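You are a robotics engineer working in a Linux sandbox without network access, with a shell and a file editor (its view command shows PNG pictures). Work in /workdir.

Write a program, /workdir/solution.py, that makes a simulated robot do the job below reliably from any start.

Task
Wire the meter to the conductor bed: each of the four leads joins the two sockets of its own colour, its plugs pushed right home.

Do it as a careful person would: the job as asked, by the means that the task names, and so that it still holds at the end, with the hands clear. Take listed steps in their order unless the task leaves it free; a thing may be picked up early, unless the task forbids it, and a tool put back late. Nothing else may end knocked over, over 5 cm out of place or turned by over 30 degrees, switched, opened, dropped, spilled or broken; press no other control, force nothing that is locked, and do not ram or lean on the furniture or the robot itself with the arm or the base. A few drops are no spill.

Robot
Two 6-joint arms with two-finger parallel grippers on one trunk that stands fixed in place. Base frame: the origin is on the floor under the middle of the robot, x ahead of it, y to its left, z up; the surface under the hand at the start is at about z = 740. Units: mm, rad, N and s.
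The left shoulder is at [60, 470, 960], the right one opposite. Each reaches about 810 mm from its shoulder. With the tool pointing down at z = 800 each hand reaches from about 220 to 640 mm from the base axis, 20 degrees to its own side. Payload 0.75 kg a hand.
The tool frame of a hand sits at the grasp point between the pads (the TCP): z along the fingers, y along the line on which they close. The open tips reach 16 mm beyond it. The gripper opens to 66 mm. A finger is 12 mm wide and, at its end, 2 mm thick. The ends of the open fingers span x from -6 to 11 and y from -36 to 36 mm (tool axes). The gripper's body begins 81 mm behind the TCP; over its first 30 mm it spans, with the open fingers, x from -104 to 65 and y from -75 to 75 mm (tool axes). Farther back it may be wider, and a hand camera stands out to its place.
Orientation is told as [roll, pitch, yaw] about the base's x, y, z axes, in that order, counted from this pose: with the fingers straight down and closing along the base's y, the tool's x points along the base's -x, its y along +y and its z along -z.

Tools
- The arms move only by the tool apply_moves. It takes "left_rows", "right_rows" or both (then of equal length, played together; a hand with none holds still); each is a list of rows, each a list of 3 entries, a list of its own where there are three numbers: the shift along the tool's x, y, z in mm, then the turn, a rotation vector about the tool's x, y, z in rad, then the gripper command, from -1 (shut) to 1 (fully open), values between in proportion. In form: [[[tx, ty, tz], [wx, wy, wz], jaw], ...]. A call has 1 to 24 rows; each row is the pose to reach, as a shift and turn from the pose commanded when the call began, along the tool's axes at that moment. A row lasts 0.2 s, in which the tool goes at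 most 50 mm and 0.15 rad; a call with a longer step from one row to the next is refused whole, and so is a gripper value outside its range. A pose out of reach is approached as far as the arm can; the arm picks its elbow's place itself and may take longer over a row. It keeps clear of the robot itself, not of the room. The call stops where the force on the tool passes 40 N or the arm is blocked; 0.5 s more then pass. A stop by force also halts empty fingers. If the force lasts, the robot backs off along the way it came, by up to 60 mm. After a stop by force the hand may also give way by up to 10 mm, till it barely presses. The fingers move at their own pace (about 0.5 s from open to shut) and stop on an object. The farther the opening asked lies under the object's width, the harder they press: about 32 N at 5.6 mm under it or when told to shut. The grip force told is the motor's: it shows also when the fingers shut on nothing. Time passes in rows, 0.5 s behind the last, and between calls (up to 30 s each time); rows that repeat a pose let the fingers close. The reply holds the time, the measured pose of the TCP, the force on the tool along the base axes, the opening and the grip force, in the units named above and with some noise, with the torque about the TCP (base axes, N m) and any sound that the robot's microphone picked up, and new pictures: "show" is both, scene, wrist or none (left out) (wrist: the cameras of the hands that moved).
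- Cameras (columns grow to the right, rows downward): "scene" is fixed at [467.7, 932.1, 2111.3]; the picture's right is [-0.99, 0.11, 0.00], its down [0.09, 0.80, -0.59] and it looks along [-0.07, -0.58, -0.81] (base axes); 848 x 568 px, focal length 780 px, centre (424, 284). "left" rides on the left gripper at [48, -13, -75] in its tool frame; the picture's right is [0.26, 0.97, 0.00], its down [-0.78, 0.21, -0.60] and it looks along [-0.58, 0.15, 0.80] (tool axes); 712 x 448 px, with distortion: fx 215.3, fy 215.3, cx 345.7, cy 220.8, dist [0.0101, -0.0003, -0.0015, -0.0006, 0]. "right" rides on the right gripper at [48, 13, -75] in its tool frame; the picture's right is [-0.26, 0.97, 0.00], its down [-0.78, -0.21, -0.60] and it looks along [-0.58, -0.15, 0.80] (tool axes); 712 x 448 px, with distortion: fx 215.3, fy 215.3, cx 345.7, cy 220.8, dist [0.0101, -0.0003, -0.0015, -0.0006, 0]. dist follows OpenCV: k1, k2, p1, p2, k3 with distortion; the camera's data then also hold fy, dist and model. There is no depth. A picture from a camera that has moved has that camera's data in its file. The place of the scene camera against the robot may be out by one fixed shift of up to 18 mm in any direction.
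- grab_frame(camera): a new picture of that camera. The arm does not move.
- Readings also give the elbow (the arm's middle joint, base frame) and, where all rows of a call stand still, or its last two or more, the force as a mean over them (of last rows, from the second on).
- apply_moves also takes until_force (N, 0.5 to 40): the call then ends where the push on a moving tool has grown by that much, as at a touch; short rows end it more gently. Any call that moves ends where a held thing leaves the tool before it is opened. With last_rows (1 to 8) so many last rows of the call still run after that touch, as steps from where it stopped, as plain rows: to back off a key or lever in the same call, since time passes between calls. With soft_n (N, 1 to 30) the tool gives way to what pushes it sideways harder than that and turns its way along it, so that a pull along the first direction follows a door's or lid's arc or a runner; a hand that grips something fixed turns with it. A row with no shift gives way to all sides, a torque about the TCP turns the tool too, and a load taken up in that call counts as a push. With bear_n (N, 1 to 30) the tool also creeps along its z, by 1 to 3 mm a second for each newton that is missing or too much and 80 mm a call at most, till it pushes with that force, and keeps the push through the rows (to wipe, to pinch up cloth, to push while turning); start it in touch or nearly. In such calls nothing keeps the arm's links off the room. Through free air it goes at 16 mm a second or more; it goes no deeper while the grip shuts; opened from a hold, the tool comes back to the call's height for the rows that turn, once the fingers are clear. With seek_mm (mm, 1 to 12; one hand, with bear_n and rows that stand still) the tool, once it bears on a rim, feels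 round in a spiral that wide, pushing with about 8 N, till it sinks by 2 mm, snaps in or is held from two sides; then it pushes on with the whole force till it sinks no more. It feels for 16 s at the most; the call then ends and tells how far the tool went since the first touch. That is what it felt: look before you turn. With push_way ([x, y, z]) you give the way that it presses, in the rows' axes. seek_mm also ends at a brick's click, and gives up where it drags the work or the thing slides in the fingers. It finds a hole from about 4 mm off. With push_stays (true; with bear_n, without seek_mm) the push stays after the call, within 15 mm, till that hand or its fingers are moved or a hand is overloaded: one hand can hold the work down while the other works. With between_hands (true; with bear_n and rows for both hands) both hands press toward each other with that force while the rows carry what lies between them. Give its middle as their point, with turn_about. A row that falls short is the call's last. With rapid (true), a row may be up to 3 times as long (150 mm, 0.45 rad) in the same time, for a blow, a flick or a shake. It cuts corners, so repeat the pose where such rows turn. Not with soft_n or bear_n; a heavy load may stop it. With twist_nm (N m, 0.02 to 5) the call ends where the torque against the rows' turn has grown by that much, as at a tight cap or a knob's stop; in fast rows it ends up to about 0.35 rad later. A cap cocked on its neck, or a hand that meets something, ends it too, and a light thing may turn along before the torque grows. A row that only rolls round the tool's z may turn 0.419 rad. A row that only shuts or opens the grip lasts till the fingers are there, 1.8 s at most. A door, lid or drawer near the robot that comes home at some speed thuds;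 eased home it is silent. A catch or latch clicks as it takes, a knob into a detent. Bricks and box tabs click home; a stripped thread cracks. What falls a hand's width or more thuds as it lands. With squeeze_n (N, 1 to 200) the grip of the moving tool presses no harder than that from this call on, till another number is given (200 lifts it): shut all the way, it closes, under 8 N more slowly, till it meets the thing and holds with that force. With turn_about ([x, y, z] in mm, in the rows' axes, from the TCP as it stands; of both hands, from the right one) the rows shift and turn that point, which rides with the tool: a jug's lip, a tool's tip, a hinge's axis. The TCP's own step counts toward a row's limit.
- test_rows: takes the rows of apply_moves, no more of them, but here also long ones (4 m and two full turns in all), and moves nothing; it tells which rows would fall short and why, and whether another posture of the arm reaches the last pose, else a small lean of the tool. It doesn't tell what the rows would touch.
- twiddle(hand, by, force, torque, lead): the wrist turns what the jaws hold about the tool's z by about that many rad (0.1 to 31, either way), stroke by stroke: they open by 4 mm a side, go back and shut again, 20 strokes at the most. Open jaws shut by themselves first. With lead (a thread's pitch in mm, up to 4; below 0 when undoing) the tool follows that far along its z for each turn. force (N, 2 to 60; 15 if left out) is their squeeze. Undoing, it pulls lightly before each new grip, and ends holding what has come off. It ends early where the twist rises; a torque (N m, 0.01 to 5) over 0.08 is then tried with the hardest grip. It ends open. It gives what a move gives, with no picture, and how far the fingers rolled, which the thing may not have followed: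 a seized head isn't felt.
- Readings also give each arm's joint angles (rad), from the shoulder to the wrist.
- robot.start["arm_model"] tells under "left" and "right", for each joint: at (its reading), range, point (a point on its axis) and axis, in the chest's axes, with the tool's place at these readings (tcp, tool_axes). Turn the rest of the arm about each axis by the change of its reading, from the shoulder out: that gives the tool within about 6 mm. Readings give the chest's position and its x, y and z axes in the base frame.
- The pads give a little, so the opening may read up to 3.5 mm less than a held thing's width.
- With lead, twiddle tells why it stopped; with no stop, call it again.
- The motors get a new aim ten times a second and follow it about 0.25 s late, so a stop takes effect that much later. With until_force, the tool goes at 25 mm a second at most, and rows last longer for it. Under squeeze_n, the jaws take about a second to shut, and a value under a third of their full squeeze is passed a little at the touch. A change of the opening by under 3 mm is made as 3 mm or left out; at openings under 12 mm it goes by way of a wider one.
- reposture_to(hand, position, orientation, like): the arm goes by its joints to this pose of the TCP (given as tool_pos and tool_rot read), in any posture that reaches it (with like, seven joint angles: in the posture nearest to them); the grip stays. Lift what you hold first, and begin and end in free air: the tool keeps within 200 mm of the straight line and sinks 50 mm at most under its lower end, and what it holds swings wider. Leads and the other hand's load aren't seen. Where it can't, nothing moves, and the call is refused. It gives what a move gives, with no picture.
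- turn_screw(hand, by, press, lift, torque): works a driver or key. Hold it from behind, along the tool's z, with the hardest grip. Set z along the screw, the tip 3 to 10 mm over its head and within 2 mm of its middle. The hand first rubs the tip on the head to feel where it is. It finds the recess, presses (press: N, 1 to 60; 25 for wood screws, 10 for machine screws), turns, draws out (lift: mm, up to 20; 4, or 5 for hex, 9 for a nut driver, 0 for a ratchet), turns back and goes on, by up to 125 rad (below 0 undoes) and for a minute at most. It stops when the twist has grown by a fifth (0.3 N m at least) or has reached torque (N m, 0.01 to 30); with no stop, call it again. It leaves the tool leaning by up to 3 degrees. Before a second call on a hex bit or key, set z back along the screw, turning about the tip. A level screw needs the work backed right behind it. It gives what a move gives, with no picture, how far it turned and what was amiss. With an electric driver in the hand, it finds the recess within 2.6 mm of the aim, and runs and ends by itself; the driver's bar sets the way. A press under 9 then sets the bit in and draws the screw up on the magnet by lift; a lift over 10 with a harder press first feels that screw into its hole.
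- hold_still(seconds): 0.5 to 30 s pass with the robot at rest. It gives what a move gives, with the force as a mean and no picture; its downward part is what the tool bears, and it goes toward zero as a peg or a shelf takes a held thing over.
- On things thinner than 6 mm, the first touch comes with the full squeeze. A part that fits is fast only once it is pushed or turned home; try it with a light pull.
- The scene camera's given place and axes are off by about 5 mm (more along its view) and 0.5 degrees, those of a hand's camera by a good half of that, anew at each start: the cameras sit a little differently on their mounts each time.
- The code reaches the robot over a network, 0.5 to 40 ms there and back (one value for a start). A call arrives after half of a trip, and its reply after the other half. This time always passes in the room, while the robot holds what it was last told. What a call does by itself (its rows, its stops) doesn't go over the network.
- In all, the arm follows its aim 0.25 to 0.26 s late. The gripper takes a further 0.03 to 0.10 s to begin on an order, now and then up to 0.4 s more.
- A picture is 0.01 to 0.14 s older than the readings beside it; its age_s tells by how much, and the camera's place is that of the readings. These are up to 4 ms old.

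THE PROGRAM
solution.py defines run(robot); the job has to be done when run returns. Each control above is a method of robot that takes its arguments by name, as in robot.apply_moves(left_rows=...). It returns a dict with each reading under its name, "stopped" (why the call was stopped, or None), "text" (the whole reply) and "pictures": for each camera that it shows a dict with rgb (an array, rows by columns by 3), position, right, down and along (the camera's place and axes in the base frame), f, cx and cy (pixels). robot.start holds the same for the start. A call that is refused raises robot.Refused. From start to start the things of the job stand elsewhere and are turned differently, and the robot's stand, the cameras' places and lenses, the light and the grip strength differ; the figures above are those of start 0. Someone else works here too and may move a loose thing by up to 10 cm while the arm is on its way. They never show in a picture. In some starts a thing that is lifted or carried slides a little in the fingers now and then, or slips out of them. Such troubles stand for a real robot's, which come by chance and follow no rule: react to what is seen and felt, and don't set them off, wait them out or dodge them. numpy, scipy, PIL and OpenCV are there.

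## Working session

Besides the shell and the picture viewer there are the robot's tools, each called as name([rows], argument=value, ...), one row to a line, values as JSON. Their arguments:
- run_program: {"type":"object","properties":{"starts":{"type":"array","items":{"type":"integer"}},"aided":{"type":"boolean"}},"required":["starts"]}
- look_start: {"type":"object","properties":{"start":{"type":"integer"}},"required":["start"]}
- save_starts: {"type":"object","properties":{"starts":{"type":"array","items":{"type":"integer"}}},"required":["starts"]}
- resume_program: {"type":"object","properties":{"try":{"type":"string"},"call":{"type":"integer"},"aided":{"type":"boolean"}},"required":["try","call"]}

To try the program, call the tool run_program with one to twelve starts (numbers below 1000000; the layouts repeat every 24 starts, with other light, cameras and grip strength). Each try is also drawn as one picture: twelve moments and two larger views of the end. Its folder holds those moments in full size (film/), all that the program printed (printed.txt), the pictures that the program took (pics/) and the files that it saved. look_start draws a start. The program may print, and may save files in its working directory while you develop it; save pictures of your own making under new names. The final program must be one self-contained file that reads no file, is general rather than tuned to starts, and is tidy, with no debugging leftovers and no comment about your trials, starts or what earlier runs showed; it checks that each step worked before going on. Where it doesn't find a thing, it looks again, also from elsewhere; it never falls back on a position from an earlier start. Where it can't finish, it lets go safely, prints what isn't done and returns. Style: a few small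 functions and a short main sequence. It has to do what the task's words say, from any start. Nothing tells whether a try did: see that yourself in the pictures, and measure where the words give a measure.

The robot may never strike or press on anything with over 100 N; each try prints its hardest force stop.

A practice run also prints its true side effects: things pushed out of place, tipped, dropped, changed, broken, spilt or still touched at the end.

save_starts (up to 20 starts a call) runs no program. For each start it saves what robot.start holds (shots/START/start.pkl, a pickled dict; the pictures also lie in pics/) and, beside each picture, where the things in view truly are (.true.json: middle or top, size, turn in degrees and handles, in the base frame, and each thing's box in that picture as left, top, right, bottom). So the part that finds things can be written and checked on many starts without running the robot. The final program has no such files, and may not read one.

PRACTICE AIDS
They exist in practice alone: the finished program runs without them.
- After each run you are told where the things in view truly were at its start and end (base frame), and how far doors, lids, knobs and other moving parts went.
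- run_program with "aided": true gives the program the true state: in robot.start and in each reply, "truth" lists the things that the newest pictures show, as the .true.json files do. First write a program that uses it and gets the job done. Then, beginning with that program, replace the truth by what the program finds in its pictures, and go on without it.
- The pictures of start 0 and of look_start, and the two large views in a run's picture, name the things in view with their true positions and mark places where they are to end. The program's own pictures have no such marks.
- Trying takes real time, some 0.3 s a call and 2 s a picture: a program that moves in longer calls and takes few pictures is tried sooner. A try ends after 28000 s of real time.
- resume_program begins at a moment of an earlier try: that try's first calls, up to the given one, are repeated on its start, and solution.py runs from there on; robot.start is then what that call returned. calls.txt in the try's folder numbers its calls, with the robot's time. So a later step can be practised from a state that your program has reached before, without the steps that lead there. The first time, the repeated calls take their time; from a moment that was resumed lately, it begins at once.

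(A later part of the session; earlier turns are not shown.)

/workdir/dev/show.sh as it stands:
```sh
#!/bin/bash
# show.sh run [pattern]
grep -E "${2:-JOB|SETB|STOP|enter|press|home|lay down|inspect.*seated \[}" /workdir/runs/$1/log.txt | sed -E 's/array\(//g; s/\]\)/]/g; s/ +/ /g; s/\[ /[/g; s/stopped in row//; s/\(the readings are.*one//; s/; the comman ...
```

```bash
cd /workdir && dev/show.sh 019_start3 "JOB|SETB|STOP|enter|press|home|lay down" 170; dev/show.sh 019_start1 "inspect" | head -12
```

```text
49 JOB left blue [489.92 157.3 746.2 ] -> [521.94 -21.71 783.03]
70 STOP  3 (left hand): the held thing left the tool [479. 190.7 768.9]
70 SETBACK the move was stopped
80 JOB left blue [492.37 158.8 746.2 ] -> [521.94 -21.71 783.03]
99 lay down [290. 30. 746.2]
113 JOB left blue [462.26 119.33 746.2 ] -> [521.94 -21.71 783.03]
140 enter [0. -1.] [0.31 -1.88 -0.39] [4.86 -2.23 0.88] [6.75 -1.75 1.2 ] [9.84 -2.57 1.03] [-12.1, -3.7, 4.0] ([509.0, -24.0, 784.0], 85)
142 press 22 [10.72 -2.69 0.81] [-29.3, 13.2, 4.1] None ([510.0, -25.0, 783.0], 86)
143 press 25 [12.05 -3.51 -0.1 ] [-32.6, 16.8, 2.0] None ([511.0, -25.0, 783.0], 87)
145 STOP  4 (left hand): the force on the tool passed its limit at 40 N  [500.7 -20.7 797.3]
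145 press 28 [12.39 -4.15 -0.32] [7.4, -9.3, 2.4] None ([512.0, -25.0, 782.0], 89)
146 STOP  5 (left hand): the force on the tool passed its limit at 40 N  [502.2 -21.1 796. ]
146 press 31 [13.98 -4.58 -1.7 ] [11.0, -12.2, 2.1] None ([513.0, -26.0, 782.0], 91)
147 STOP  5 (left hand): the force on the tool passed its limit at 40 N  [503.6 -21.2 795.6]
147 press 34 [15.41 -4.55 -2.13] [9.9, -10.2, 2.9] None ([513.0, -26.0, 782.0], 91)
150 home [15.27 -4.28 -2.14] 28.3 ([513.0, -26.0, 782.0], 91)
162 press 22 [10.81 1.56 0.25] [-27.7, 15.1, 2.6] snap ([517.0, -25.0, 782.0], 89)
164 home [10.28 0.18 -0.71] 28.3 ([517.0, -25.0, 782.0], 91)
174 JOB right black [427.6 -9.93 746.2 ] -> [522.44 -71.86 785.48]
210 enter [0. -1.] [0.77 -0.18 -0.59] [2.55 -0.94 0.01] [5.78 -0.7 0.71] [8.99 -0.83 0.96] [-18.3, -4.7, -0.7] ([509.0, -76.0, 783.0], 87)
211 press 22 [10.92 -0.49 1.48] [-19.4, 0.1, 2.4] None ([510.0, -76.0, 783.0], 87)
213 press 25 [11.14 -0.4 1.39] [-28.3, -9.7, 1.5] None ([510.0, -75.0, 783.0], 87)
214 press 28 [11.96 0.02 1.4 ] [-24.8, -4.7, 0.9] None ([511.0, -75.0, 783.0], 87)
216 press 31 [12.39 0.19 1.32] [-30.7, -10.0, 2.6] None ([512.0, -75.0, 783.0], 87)
217 STOP  5 (right hand): the force on the tool passed its limit at 40 N  [493.3 -67.7 798.1]
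217 press 34 [12.2 0.39 1.05] [-1.2, -0.3, 1.2] None ([512.0, -75.0, 783.0], 87)
220 home [12.81 0.12 0.23] 27.7 ([512.0, -75.0, 782.0], 89)
231 press 22 [15.21 -1.44 1.1 ] [-23.5, -5.9, 0.9] snap ([517.0, -75.0, 782.0], 89)
234 home [15.37 -0.87 0.9 ] 27.8 ([517.0, -75.0, 782.0], 89)
242 JOB right blue [308.59 -118.55 746.2 ] -> [522.87 -221.78 786.42]
272 enter [0. -1.] [-0.81 0.69 -1.5 ] [-0.86 0.47 -1.85] [-0.71 0.26 -1.86] [-23.5, -6.7, 3.9] ([501.0, -228.0, 781.0], 90)
278 enter [0. 1.] [-0.98 3.75 -0.82] [-0.93 3.62 -0.93] [-0.76 3.49 -1. ] [-19.5, -4.8, 3.4] ([501.0, -225.0, 782.0], 94)
286 enter [0. 1.] [-0.09 -0.86 -1.32] [0.77 -1.33 -2.13] [4.55 -1.97 -1.59] [9.65 -2.71 0.83] [-18.0, -3.6, -0.5] ([512.0, -230.0, 782.0], 90)
287 press 22 [13.05 -2.56 1.57] [-25.5, -5.3, 0.2] None ([515.0, -230.0, 783.0], 88)
289 press 25 [15.25 -2.64 1.8 ] [-26.8, -3.8, -0.1] snap ([517.0, -230.0, 783.0], 88)
291 home [15.27 -2.22 1.31] 27.6 ([517.0, -230.0, 782.0], 88)
303 press 22 [14.66 -0.84 -0.45] [-21.1, -1.1, 4.1] None ([517.0, -230.0, 782.0], 90)
304 press 25 [14.73 -0.82 -0.53] [-32.4, -7.1, 3.5] None ([517.0, -230.0, 782.0], 90)
306 press 28 [14.81 -0.99 -0.61] [-33.7, -7.2, 3.9] None ([517.0, -230.0, 782.0], 90)
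307 press 31 [15. -1.11 -0.61] [-32.9, -5.0, 1.8] None ([517.0, -230.0, 782.0], 90)
309 press 34 [17.04 -0.86 0.25] [-30.8, -2.8, 0.2] None ([517.0, -230.0, 782.0], 90)
311 home [16.83 -0.41 0.27] 27.9 ([517.0, -230.0, 782.0], 90)
320 JOB left red [399.68 160.95 746.2 ] -> [519.34 79.25 779.89]
329 SETBACK the plug is not where it was seen
338 JOB right yellow [350.39 -199.71 746.2 ] -> [520.96 27.25 781.6 ]
373 enter [0. -1.] [-1.02 1.53 -0.93] [-0.91 1.56 -0.96] [-0.89 1.79 -1.21] [-18.2, -8.6, 1.6] ([501.0, 27.0, 781.0], 87)
381 enter [-1. -2.] [1.24 -0.64 0.85] [2.1 -0.86 0.94] [5.65 -1.31 1.36] [7.55 -1.82 1.64] [-16.4, -2.0, 0.8] ([510.0, 24.0, 783.0], 86)
383 press 22 [7.82 -1.82 1.43] [-28.2, -13.3, 1.4] None ([510.0, 24.0, 783.0], 86)
384 press 25 [8.34 -1.22 1.28] [-25.3, -10.0, 4.0] None ([510.0, 25.0, 783.0], 86)
386 STOP  4 (right hand): the force on the tool passed its limit at 40 N  [492.2 27.7 797.5]
386 press 28 [8.34 -0.76 1.38] [-0.6, -1.3, 0.3] None ([510.0, 25.0, 783.0], 86)
387 press 31 [8.86 -0.51 0.67] [-29.9, -14.7, 2.5] None ([511.0, 25.0, 783.0], 87)
388 STOP  2 (right hand): the force on the tool passed its limit at 40 N  [492.6 28.5 796.7]
388 press 34 [8.75 -0.15 0.49] [-2.7, -2.9, 0.6] None ([511.0, 25.0, 783.0], 88)
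391 home [9.68 -0.03 0.54] 27.7 ([511.0, 25.0, 783.0], 88)
402 press 22 [12.3 -1.76 0.72] [-28.4, -13.9, 1.5] None ([513.0, 25.0, 782.0], 89)
403 press 25 [16.34 -2.38 2.37] [-28.7, -14.6, -0.5] snap ([517.0, 25.0, 783.0], 88)
406 home [16.37 -1.85 2.43] 28.5 ([517.0, 25.0, 783.0], 88)
416 JOB left red [398.29 51. 746.2 ] -> [519.34 79.25 779.89]
447 enter [0. -1.] [0.6 -1.02 -0.9 ] [1.43 -1.38 -0. ] [5.93 -1.85 1.56] [9.83 -1.87 2.5 ] [-15.7, 0.7, 0.2] ([510.0, 76.0, 783.0], 86)
448 press 22 [10.57 -2.62 2.11] [-22.9, 2.5, 3.1] None ([510.0, 75.0, 783.0], 86)
450 press 25 [10.78 -2.87 2.15] [-28.1, 6.8, 3.3] None ([510.0, 75.0, 783.0], 86)
452 press 28 [11.53 -3.32 1.67] [-36.0, 14.9, 2.9] None ([511.0, 75.0, 783.0], 87)
453 STOP  5 (left hand): the force on the tool passed its limit at 40 N  [491.8 76.5 795.6]
453 press 31 [11.8 -3.98 1.61] [-0.7, 1.9, -0.2] None ([512.0, 75.0, 783.0], 88)
454 press 34 [13.64 -3.7 1.02] [-30.5, 9.6, 2.3] None ([512.0, 74.0, 783.0], 88)
457 home [17.87 -3.64 0.86] 28.1 ([517.0, 75.0, 782.0], 90)
470 press 22 [14.08 -0.6 1.4 ] [-26.1, 5.5, 5.6] None ([517.0, 75.0, 782.0], 91)
471 STOP  5 (left hand): the force on the tool passed its limit at 40 N  [496.5 76.5 791.1]
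471 press 25 [13.53 -1.19 1.53] [0.5, -0.9, 2.5] None ([517.0, 75.0, 782.0], 90)
473 STOP  5 (left hand): the force on the tool passed its limit at 40 N  [496.5 76.4 790.8]
473 press 28 [13.51 -1.24 1.15] [-2.0, 1.4, 1.4] None ([517.0, 75.0, 782.0], 91)
475 press 31 [14.35 -0.87 0.85] [-33.3, 13.2, 4.7] None ([517.0, 75.0, 782.0], 91)
476 STOP  3 (left hand): the force on the tool passed its limit at 40 N  [496.5 76.1 790.5]
476 press 34 [13.48 -1.36 0.78] [-1.2, 1.2, 1.7] None ([517.0, 74.0, 782.0], 91)
478 home [13.55 -0.97 0.98] 28.2 ([517.0, 75.0, 782.0], 91)
489 JOB left red [403.77 123.22 746.2 ] -> [516.87 339.81 779.04]
516 enter [0. -1.] [1.91 -2.56 -1.81] [2.1 -2.51 -1.99] [2.49 -2.55 -1.89] [-15.2, -1.6, 4.3] ([502.0, 330.0, 780.0], 80)
523 enter [0.5 -1. ] [1.13 0.41 -1.7 ] [2.15 0.12 -1.12] [2.42 0.21 -1.28] [-14.7, 0.1, 3.6] ([501.0, 332.0, 781.0], 80)
529 enter [0. 1.5] [0.27 0.36 0.56] [2.03 1.04 1.03] [2.21 1.14 0.94] [-19.7, 1.1, 4.0] ([501.0, 333.0, 783.0], 80)
535 enter [0. -4.] [1.26 -0.65 -5.51] [2.16 -0.36 -5.12] [2.59 -0.29 -5.21] [-17.4, 0.4, 3.5] ([502.0, 332.0, 777.0], 80)
546 enter [0. -1.] [0.48 -0.55 -1.27] [1.64 1.15 -1.29] [2. 1.29 -1.54] [-11.9, -2.5, 3.7] ([501.0, 333.0, 782.0], 84)
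554 enter [-0.5 1. ] [0.69 -0.82 0.04] [2.08 -1.28 0.9 ] [4.49 -2.78 1.62] [6.25 -2.82 1.85] [-17.7, 0.5, 1.4] ([506.0, 330.0, 785.0], 83)
556 press 22 [6.84 -2.77 1.75] [-23.2, 1.3, 0.7] None ([506.0, 330.0, 785.0], 83)
557 press 25 [8.49 -3.03 2.29] [-22.5, -2.4, 3.9] None ([508.0, 330.0, 785.0], 83)
559 press 28 [9.12 -2.93 1.88] [-26.4, -1.8, 3.1] None ([508.0, 330.0, 784.0], 83)
560 press 31 [9.41 -2.89 1.77] [-26.6, -3.4, 3.0] None ([508.0, 330.0, 784.0], 83)
562 press 34 [10.21 -3.01 1.47] [-28.1, -2.9, 5.8] None ([508.0, 330.0, 784.0], 84)
564 home [9.82 -3.3 1.2 ] 27.9 ([508.0, 330.0, 784.0], 85)
576 press 22 [12.3 0.76 0.82] [-19.2, 1.5, -1.2] None ([512.0, 330.0, 782.0], 90)
577 press 25 [13.63 0.77 0.79] [-25.1, 1.4, -0.6] None ([513.0, 330.0, 782.0], 89)
578 press 28 [17.46 0.3 1.81] [-21.7, -1.0, -2.0] snap ([517.0, 330.0, 783.0], 88)
581 home [17.19 -0.08 1.95] 27.8 ([517.0, 330.0, 783.0], 88)
8 inspect left red [475.87 140.3 777.83] seated None ring ([471.04, 141.57, 776.94], [0.98, 0.16, -0.07], [1. , 1. , -0.09]) 
10 inspect left yellow [483.95 91.67 782.25] seated None ring ([471.33, 89.08, 777.35], [0.99, 0.16, -0.06], [1. , 1. , -0.12]) 
11 inspect left blue [489.89 44.42 788.57] seated None ring ([471.5 , 37.06, 777.64], [0.98, 0.16, -0.08], [1. , 0.94, -0.14]) 
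13 inspect left black [498.24 -4.19 792.63] seated None ring ([472.11, -14.81, 778.52], [0.98, 0.15, -0.09], [1. , 1. , -0.11]) 
23 inspect right black [462.84 -284.41 777.79] seated None ring ([469.89, -287.97, 782.4 ], [1. , -0.09, -0.03], [1. , 1. , 0.02]) 
25 inspect right blue [471.27 -187.07 780.44] seated None ring ([471.81, -186.98, 781.48], [0.99, -0.08, -0.07], [1. , 1. , 0.09]) 
34 inspect left yellow [471.07 302.66 775.98] seated None ring ([470.42, 298.29, 779.97], [0.98, 0.18, -0.02], [1. , 1. , -0.12]) 
154 inspect left blue [473.03 42.83 777.3 ] seated [469.87 41.81 775.64 0.14 -0.08 1.99 0.96 1. ] ring None ([467.0, 25.0, 782.0], 90)
170 inspect right black [472.11 -14.81 778.52] seated [451.97 -26.34 815.45 0.06 -0.09 4.43 0.31 0.67] ring ([471.4 , -31.87, 782.79], [1. , -0.06, -0.06], [1. , 0.99, 0. ]) 
209 inspect right black [471.29 -31.69 783.82] seated [469.03 -31.58 783.76 -0.07 -0.05 1.33 0.9 0.86] ring None ([467.0, -25.0, 782.0], 90)
253 inspect right black [470.31 -287.76 782.99] seated [464.3 -286.86 783.34 -0.09 0.02 26.73 0.65 0.75] ring None ([460.0, -280.0, 781.0], 92)
254 inspect right black [490.92 -289.29 783.87] seated [477.22 -287.16 782.44 -0.18 -0.03 -5.41 0.59 0.75] ring ([471.28, -285.84, 782.91], [1. , -0.09, -0.05], [0.74, 0.7 , 0.04]) 
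```

```bash
cd /workdir && sed -n 1,330p dev/main.py
```

```text
"""Wire the meter to the conductor bed: every lead joins the two sockets of its own colour.

Sockets and plugs are found with the hand cameras by fitting their outlines. A plug is taken from the
table, lined up with its socket as seen between the fingers, eased in, pressed home and checked.
"""
from dataclasses import dataclass

import cv2
import numpy as np
from scipy import ndimage
from scipy.optimize import least_squares
from scipy.spatial.transform import Rotation

COLOURS = ("blue", "black", "red", "yellow")
UP = np.array([0.0, 0.0, 1.0])
DOWN = np.diag([-1.0, 1.0, -1.0])
TABLE = 740.0
PLATE_X, PLATE_Z = 180.0, 830.0  # front and top of the robot's own base plate
CASE_HEIGHT = 105.0

# Plug: pin length, and radius against the distance behind its shoulder. Socket: the coloured ring's radii.
PIN, BARREL = 16.0, 6.2
PROFILE = ([0.0, 29.0, 32.0, 43.0], [BARREL, BARREL, 4.1, 2.6])
RING_OUTER, RING_INNER = 11.1, 5.05
HOME = 3.0  # a plug that seems to stand out less than this has snapped in

# One finger in tool axes, y counted from its pad: corners of its hull, and the edges that its camera sees.
FINGER = np.array([(-1.5, 0, 16), (7.5, 0, 16), (7.5, 2, 16), (-17.7, 4.8, -24), (17, 18, -24), (-30, 7.5, -48),
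                   (27, 5.5, -46), (25, 26, -46), (-30, 36, -60), (20, 26, -66), (-30, 7, -80)])
FINGER_EDGES = np.array([[(-17.7, 4.8, -24), (-1.5, 0, 16)], [(0, 0, 16), (6, 0, 16)],
                         [(7.4, 4.3, 16), (11.1, 13.8, -4)]])
PALM = np.array([(-35, 75, -81), (35, 75, -81), (-104, 30, -81), (65, 30, -81)])

# The grip: the fingers lean towards the pin, so that their knuckles stay clear of the socket's panel.
LEAN = np.radians(22)
GRIP = np.array([0.9, 0.0, 11.8])
BEHIND = 17.0
OPEN, WIDE = 26.0, 66.0

# The six moving joints: their places in the readings, their friction (rad) and their give (rad per N mm).
JOINTS = [0, 1, 3, 4, 5, 6]
FRICTION = np.array([2.0, 15.0, 8.0, 3.0, 4.5, 4.0]) / 1000
GIVE = 1 / np.array([80e3, 280e3, 350e3, 90e3, 110e3, 100e3])
SWING = 9200.0  # the most torque asked of the first joint; with more the arm counts as blocked
import pickle  #DBG
np.set_printoptions(precision=2, suppress=True, linewidth=220)  #DBG
LIMIT = 560  #DBG
DBG = dict(file=None, n=0, arm=None)  #DBG
def log(*a):  #DBG
    DBG["file"] = DBG["file"] or open("log.txt", "w")  #DBG
    print(f"{DBG['arm'].reply['time']:.0f}" if DBG["arm"] else "", *a, file=DBG["file"], flush=True)  #DBG
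def truth(arm, colour, near):  #DBG
    t = [(t["centre"], t["tilt"]) for t in arm.reply.get("truth", []) if t["name"].startswith(colour) and "plug" in t["name"]]  #DBG
    return min(t, key=lambda t: np.linalg.norm(t[0] - near)) if t else ""  #DBG


class Setback(Exception):
    """A step did not work out."""


@dataclass(eq=False)
class Thing:
    """A plug (at its shoulder, way of its pin) or a socket (at its mouth, way into it)."""
    colour: str
    at: np.ndarray
    way: np.ndarray
    seen_by: object = None
    cost: float = 0.0
    gap: float = None  # of a socket: how far its plug stands out; None while it is empty


# ---------------------------------------------------------------- geometry

def unit(v):
    return v / np.linalg.norm(v, axis=-1, keepdims=True)


def turn(v):
    return Rotation.from_rotvec(v).as_matrix()


def turn_of(R):
    return Rotation.from_matrix(R).as_rotvec()


def heading(yaw, pitch=0.0):
    return np.array([np.cos(yaw) * np.cos(pitch), np.sin(yaw) * np.cos(pitch), np.sin(pitch)])


def angles(way):
    return np.arctan2(way[1], way[0]), np.arcsin(way[2])


def lattice(*ranges):
    return np.stack(np.meshgrid(*ranges, indexing="ij"), -1).reshape(-1, len(ranges)).astype(float)


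def around(size, step):
    return np.arange(-(size // step), size // step + 1) * step


def hand_axes(yaw, lean=0.0, roll=0.0, pitch=0.0):
    """Tool axes for a pin of this yaw and pitch: the fingers lean towards the pin and are rolled about it."""
    return turn(yaw * UP) @ Rotation.from_euler("yxy", [-lean, roll, -pitch]).as_matrix() @ DOWN


def pin_way(lean):
    return np.array([-np.cos(lean), 0.0, np.sin(lean)])


def both_sides(points):
    return np.r_[points, points * [1, -1, 1]]


def lookup(image, uv):
    return ndimage.map_coordinates(image, [uv[..., 1], uv[..., 0]], order=1)


# ---------------------------------------------------------------- pictures

class View:
    """A hand camera's picture with its place, its colours and the part that the fingers leave free."""

    def __init__(self, picture, p, R, width, offset):
        self.p, self.R, self.width = p, R, width
        self.eye = np.array(picture["position"], float) - R @ offset
        self.axes = Rotation.from_matrix([picture[k] for k in ("right", "down", "along")]).as_matrix()
        self.focal = np.array([picture["f"], picture.get("fy", picture["f"])])
        self.centre = np.array([picture["cx"], picture["cy"]])
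        self.dist = picture.get("dist", np.zeros(5))
        rgb = np.asarray(picture["rgb"], float)
        free = np.ones(rgb.shape[:2], np.uint8)
        for finger in np.split(both_sides(FINGER + [0, width / 2, 0]), 2):
            cv2.fillConvexPoly(free, cv2.convexHull(self.project(p + finger @ R.T).round().astype(np.int32)), 0)
        self.free = cv2.erode(free, np.ones((5, 5)), borderValue=0).astype(float)
        red, green, blue = tone = np.moveaxis(rgb / self.table_colour(rgb), 2, 0)
        light = tone.max(0)
        self.tint = {"blue": blue - 1.3 * red, "red": red - green, "yellow": green - blue}
        self.mask = {c: np.clip(tint / np.maximum(light, 0.3) / 0.35 - 0.65, 0, 1) for c, tint in self.tint.items()}
        shade = light / cv2.morphologyEx(light + 0.01, cv2.MORPH_CLOSE, np.ones((55, 55)))
        self.mask["black"] = np.clip((0.68 - shade) / 0.25, 0, 1) * (1 - np.max(list(self.mask.values()), 0))
        self.tint["black"] = -np.minimum(light, 0.7)
        self.rgb, self.lasts = rgb, []  #DBG

    def table_colour(self, rgb):
        uv = self.project(lattice(np.arange(230, 500, 4), around(500, 4), [TABLE]))
        uv = uv[lookup(self.free, uv) > 0.5].astype(int)
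        seen = rgb[uv[:, 1], uv[:, 0]] if len(uv) > 20 else rgb[self.free > 0]
        return np.median(seen[seen.sum(1) >= 0.75 * np.percentile(seen.sum(1), 95)], 0) + 1e-3

    def project(self, points):
        ahead = (points - self.eye) @ self.axes.T
        x, y = np.moveaxis(np.clip(ahead[..., :2] / np.maximum(ahead[..., 2:], 1e-3), -4, 4), -1, 0)
        r = np.minimum(x * x + y * y, 9)
        k1, k2, p1, p2, k3 = self.dist
        gain = 1 + r * (k1 + r * (k2 + r * k3))
        return np.stack([x * gain + 2 * p1 * x * y + p2 * (r + 2 * x * x),
                         y * gain + 2 * p2 * x * y + p1 * (r + 2 * y * y)], -1) * self.focal + self.centre

    def shows(self, colour, points):
        """Per point: 0.5 where the colour shows, -0.5 where it does not, 0 where the point is hidden."""
        return lookup((self.mask[colour] - 0.5) * self.free, self.project(points))

    def match(self, colour, inside, outside):
        return self.shows(colour, inside).mean(-1) - self.shows(colour, outside).mean(-1)


def find_edges(image, uv, along, reach):
    """Where the image falls most steeply across an outline: the places, the normals and the steepness."""
    normal = along[:, ::-1] * [-1, 1]
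    steps = around(reach + 3, 0.25)
    line = uv[:, None] + steps[:, None] * normal[:, None]
    cut = sum(lookup(image, line + k * along[:, None]) for k in (-1, 0, 1)) / 3
    fall = -4 * ndimage.gaussian_filter1d(cut, 3, axis=1, order=1)
    best = np.argmax(fall[:, 12:-12], 1) + 12
    before, peak, after = (fall[np.arange(len(uv)), best + k] for k in (-1, 0, 1))
    shift = steps[best] + 0.125 * np.clip((before - after) / np.minimum(before - 2 * peak + after, -1e-6), -2, 2)
    return uv + shift[:, None] * normal, normal, peak


def fit(view, colour, outline, start, spread, reaches, prior=None, masked=True):
    """Adjust the parameters of an outline to the picture; gives them and the share of the outline that fits."""
    x = np.array(start, float)
    prior = x.copy() if prior is None else prior
    for reach in reaches:
        points, ways = outline(x)
        uv = view.project(points)
        along = unit(view.project(points + 0.1 * ways) - uv + 1e-9)
        found, normal, steep = find_edges(view.tint[colour], uv, along, reach)
        seen = (np.minimum(lookup(view.free, found), lookup(view.free, uv)) > 0.9) | (not masked)
        if seen.sum() < 8:
            return x, 0.0
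        used = seen & (steep > max(0.015, 0.25 * np.percentile(steep[seen], 80)))

        def misses(x):
            return ((view.project(outline(x)[0]) - found) * normal).sum(1)[used]

        def residuals(x):
            miss = misses(x)
            return np.r_[miss / (1 + (5 * miss / reach) ** 2) ** 0.25, 0.4 * (x - prior) / spread]

        x = least_squares(residuals, x, x_scale=spread, max_nfev=12).x
    view.lasts.append((view.project(outline(x)[0]), found, used, 0))  #DBG
    return x, (abs(misses(x)) < 0.8).sum() / max(seen.sum(), 0.5 * len(seen))


def finger_outline(view, offset):
    first, last = FINGER_EDGES[:, 0], FINGER_EDGES[:, 1]
    points = np.linspace(first, last, 11)[1:-1].reshape(-1, 3) + [0, view.width / 2, 0]
    ways = np.tile(unit(last - first), (9, 1))
    return view.p + (both_sides(points) + offset) @ view.R.T, np.r_[-ways, ways * [1, -1, 1]] @ view.R.T


def plug_outline(eye, at, way):
    """Points and directions of a plug's silhouette: the rim of its shoulder, then its sides from there on."""
    side = unit(np.cross(way, eye - at))
    front = np.cross(side, way)
    ahead = (eye - at) @ way
    arc = np.radians(np.linspace(-50, 50, 9))[:, None]
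    rim = at + BARREL * (np.sin(arc) * side - np.sign(ahead) * np.cos(arc) * front)
    rim_ways = np.sin(arc) * front + np.sign(ahead) * np.cos(arc) * side
    back = np.repeat(np.r_[np.linspace(2.5, 27.5, 12), 29.8, 31, np.linspace(34, 41, 5)], 2)[:, None]
    sign = np.resize([-1, 1], back.shape)
    radius = np.interp(back, *PROFILE)
    slope = (radius - np.interp(back + 0.1, *PROFILE)) / 0.1
    cos = np.clip((radius + slope * (ahead + back)) / ((eye - at) @ front), -0.95, 0.95)
    out = cos * front + sign * np.sqrt(1 - cos ** 2) * side
    return np.r_[rim, at - back * way + radius * out], np.r_[rim_ways, sign * (way + slope * out)]


def circle(at, way, radius, degrees):
    side = unit(np.cross(UP, way))
    arc = np.radians(degrees)[:, None]
    out = np.cos(arc) * side + np.sin(arc) * np.cross(way, side)
    return at + radius * out, np.cross(out, way)


def ring_outline(at, way, swell):
    outer, outer_ways = circle(at, way, RING_OUTER + swell, np.arange(0, 360, 10))
    inner, inner_ways = circle(at, way, RING_INNER - swell, np.arange(0, 360, 20))
    return np.r_[outer, inner], np.r_[outer_ways, -inner_ways]


def plug_marks(view, at, way, marks):
    """Points given as (ahead of the shoulder, beside the axis), for many poses of a plug at once."""
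    way = np.broadcast_to(way, at.shape)
    return at[:, None] + np.asarray(marks) @ np.stack([way, unit(np.cross(way, view.eye - at))], 1)


def plug_match(view, colour, at, way):
    inside = np.r_[lattice((-3, -10, -17, -24), (-4, 0, 4)), lattice((-33, -38, -43, -48), [0])]
    outside = np.r_[lattice((-3, -13, -23), (-10, 10)), lattice((-37, -44), (-7, 7)), lattice((9, 14, 20), (-4, 4))]
    return view.match(colour, plug_marks(view, at, way, inside), plug_marks(view, at, way, outside))


def crowding(view, plug):
    """How much of the place for the fingertips is taken by cords or other plugs, from 0 to 1."""
    beside = plug_marks(view, plug.at[None], plug.way, lattice(around(12, 2) - BEHIND, (-17, -14, -11, 11, 14, 17)))
    across = plug_marks(view, plug.at[None], plug.way, lattice(np.arange(-28, 0, 2), (-3, 0, 3)))
    taken = sum((view.shows(colour, beside) > 0.1).mean() for colour in COLOURS)
    taken += sum((view.shows(colour, across) > 0.1).mean() for colour in COLOURS if colour != plug.colour)
    return min(1.0, 5 * taken)


def lying_plugs(view, colour, spots):
    """The plugs of a colour that lie on the table at any of the spots."""
    spots = spots[view.shows(colour, spots[:, None] + lattice((-2.5, 2.5), (-2.5, 2.5), [0])).min(1) > 0.1]
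    ways = [heading(yaw) for yaw in np.arange(0, 2 * np.pi, np.pi / 16)]
    scores = np.array([plug_match(view, colour, spots + 15 * way, way) for way in ways])
    plugs = []
    while len(spots) and scores.max() > 0.65:
        w, k = np.unravel_index(scores.argmax(), scores.shape)
        x, quality = fit(view, colour, lambda x: plug_outline(view.eye, x[:3], heading(*x[3:])),
                         [*spots[k] + 15 * ways[w], *angles(ways[w])], [15, 15, 15, 0.5, 0.05], (6, 4, 2, 2))
        if quality > 0.5 and abs(x[2] - spots[k, 2]) < 8 + 0.12 * np.linalg.norm(x[:3] - view.eye):
            plugs.append(Thing(colour, x[:3], heading(*x[3:])))
            plugs[-1].cost = 60 * crowding(view, plugs[-1]) + 40 * (1 - quality)
            plugs[-1].dbg = np.array([quality, scores.max(), crowding(view, plugs[-1])])  #DBG
        offsets = spots - spots[k]
        scores[:, (abs(offsets @ ways[w]) < 25) & (abs(offsets @ np.cross(UP, ways[w])) < 8)] = 0
    return plugs


def find_rings(view, colour, spots, way, doubt=0.1):
    """The empty sockets of a colour at any of the spots, the clearest first."""
    marks = [circle(0, way, radius, np.arange(0, 360, step))[0] for radius, step in ((8, 30), (14.5, 30), (3.5, 90))]
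    spots = spots[view.shows(colour, spots[:, None] + marks[0][::3]).max(1) > 0]
    scores = view.match(colour, spots[:, None] + marks[0], spots[:, None] + np.vstack(marks[1:]))
    while len(spots) and scores.max() > 0.35:
        best = spots[scores.argmax()]
        x, quality = fit(view, colour, lambda x: ring_outline(x[:3], heading(*x[3:5]), x[5]),
                         [*best, *angles(way), 0], [15, 15, 15, doubt, doubt, 0.3], (4, 3, 2))
        view.ring = np.array([quality, scores.max(), x[5]])  #DBG
        if quality > 0.7:
            yield Thing(colour, x[:3], heading(*x[3:5]))
        scores[np.linalg.norm(np.cross(spots - best, unit(best - view.eye)), axis=1) < 15] = 0


def held_plug(view, colour):
    """The plug between the fingers in tool axes, or None."""
    def pose(x):
        way = pin_way(LEAN + x[3]) + [0, x[4], 0]
        return GRIP + x[0] * way + [0, x[1], -x[2]], way

    def seen_pose(x):
        at, way = pose(x)
        return view.p + view.R @ at, view.R @ way

    starts = lattice(np.arange(2, 32, 2), [0], np.arange(-4, 9, 2), np.radians(around(45, 5)), [0])
    at, way = np.array([seen_pose(x) for x in starts]).transpose(1, 0, 2)
    scores = plug_match(view, colour, at, way)
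    if scores.max() < 0.45:
        return None
    usual = np.array([BEHIND, 0, 0, 0, 0])
    fits = [fit(view, colour, lambda x: plug_outline(view.eye, *seen_pose(x)), start, [8, 1, 2, 0.15, 0.03],
                (5, 3, 2, 2), usual) for start in (usual, starts[scores.argmax()])]
    x, quality = max(fits, key=lambda found: found[1] - 0.3 * abs(found[0][3]))
    view.held = np.r_[x, quality, scores.max()]  #DBG
    return Thing(colour, *pose(x)) if quality > 0.6 else None


def seated_plug(view, socket):
    """The plug that sticks in a socket and how far it stands out, or None."""
    def outline(x):
        way = heading(*x[3:5])
        points, ways = plug_outline(view.eye, x[:3], way)
        arc, arc_ways = circle(x[:3] + x[5] * way, way, RING_OUTER, np.arange(-10, 191, 10))
        return np.r_[points[19:], arc], np.r_[ways[19:], arc_ways]

    spots = socket.at + lattice(np.arange(-16, 9, 2), around(16, 2), around(16, 4))
```

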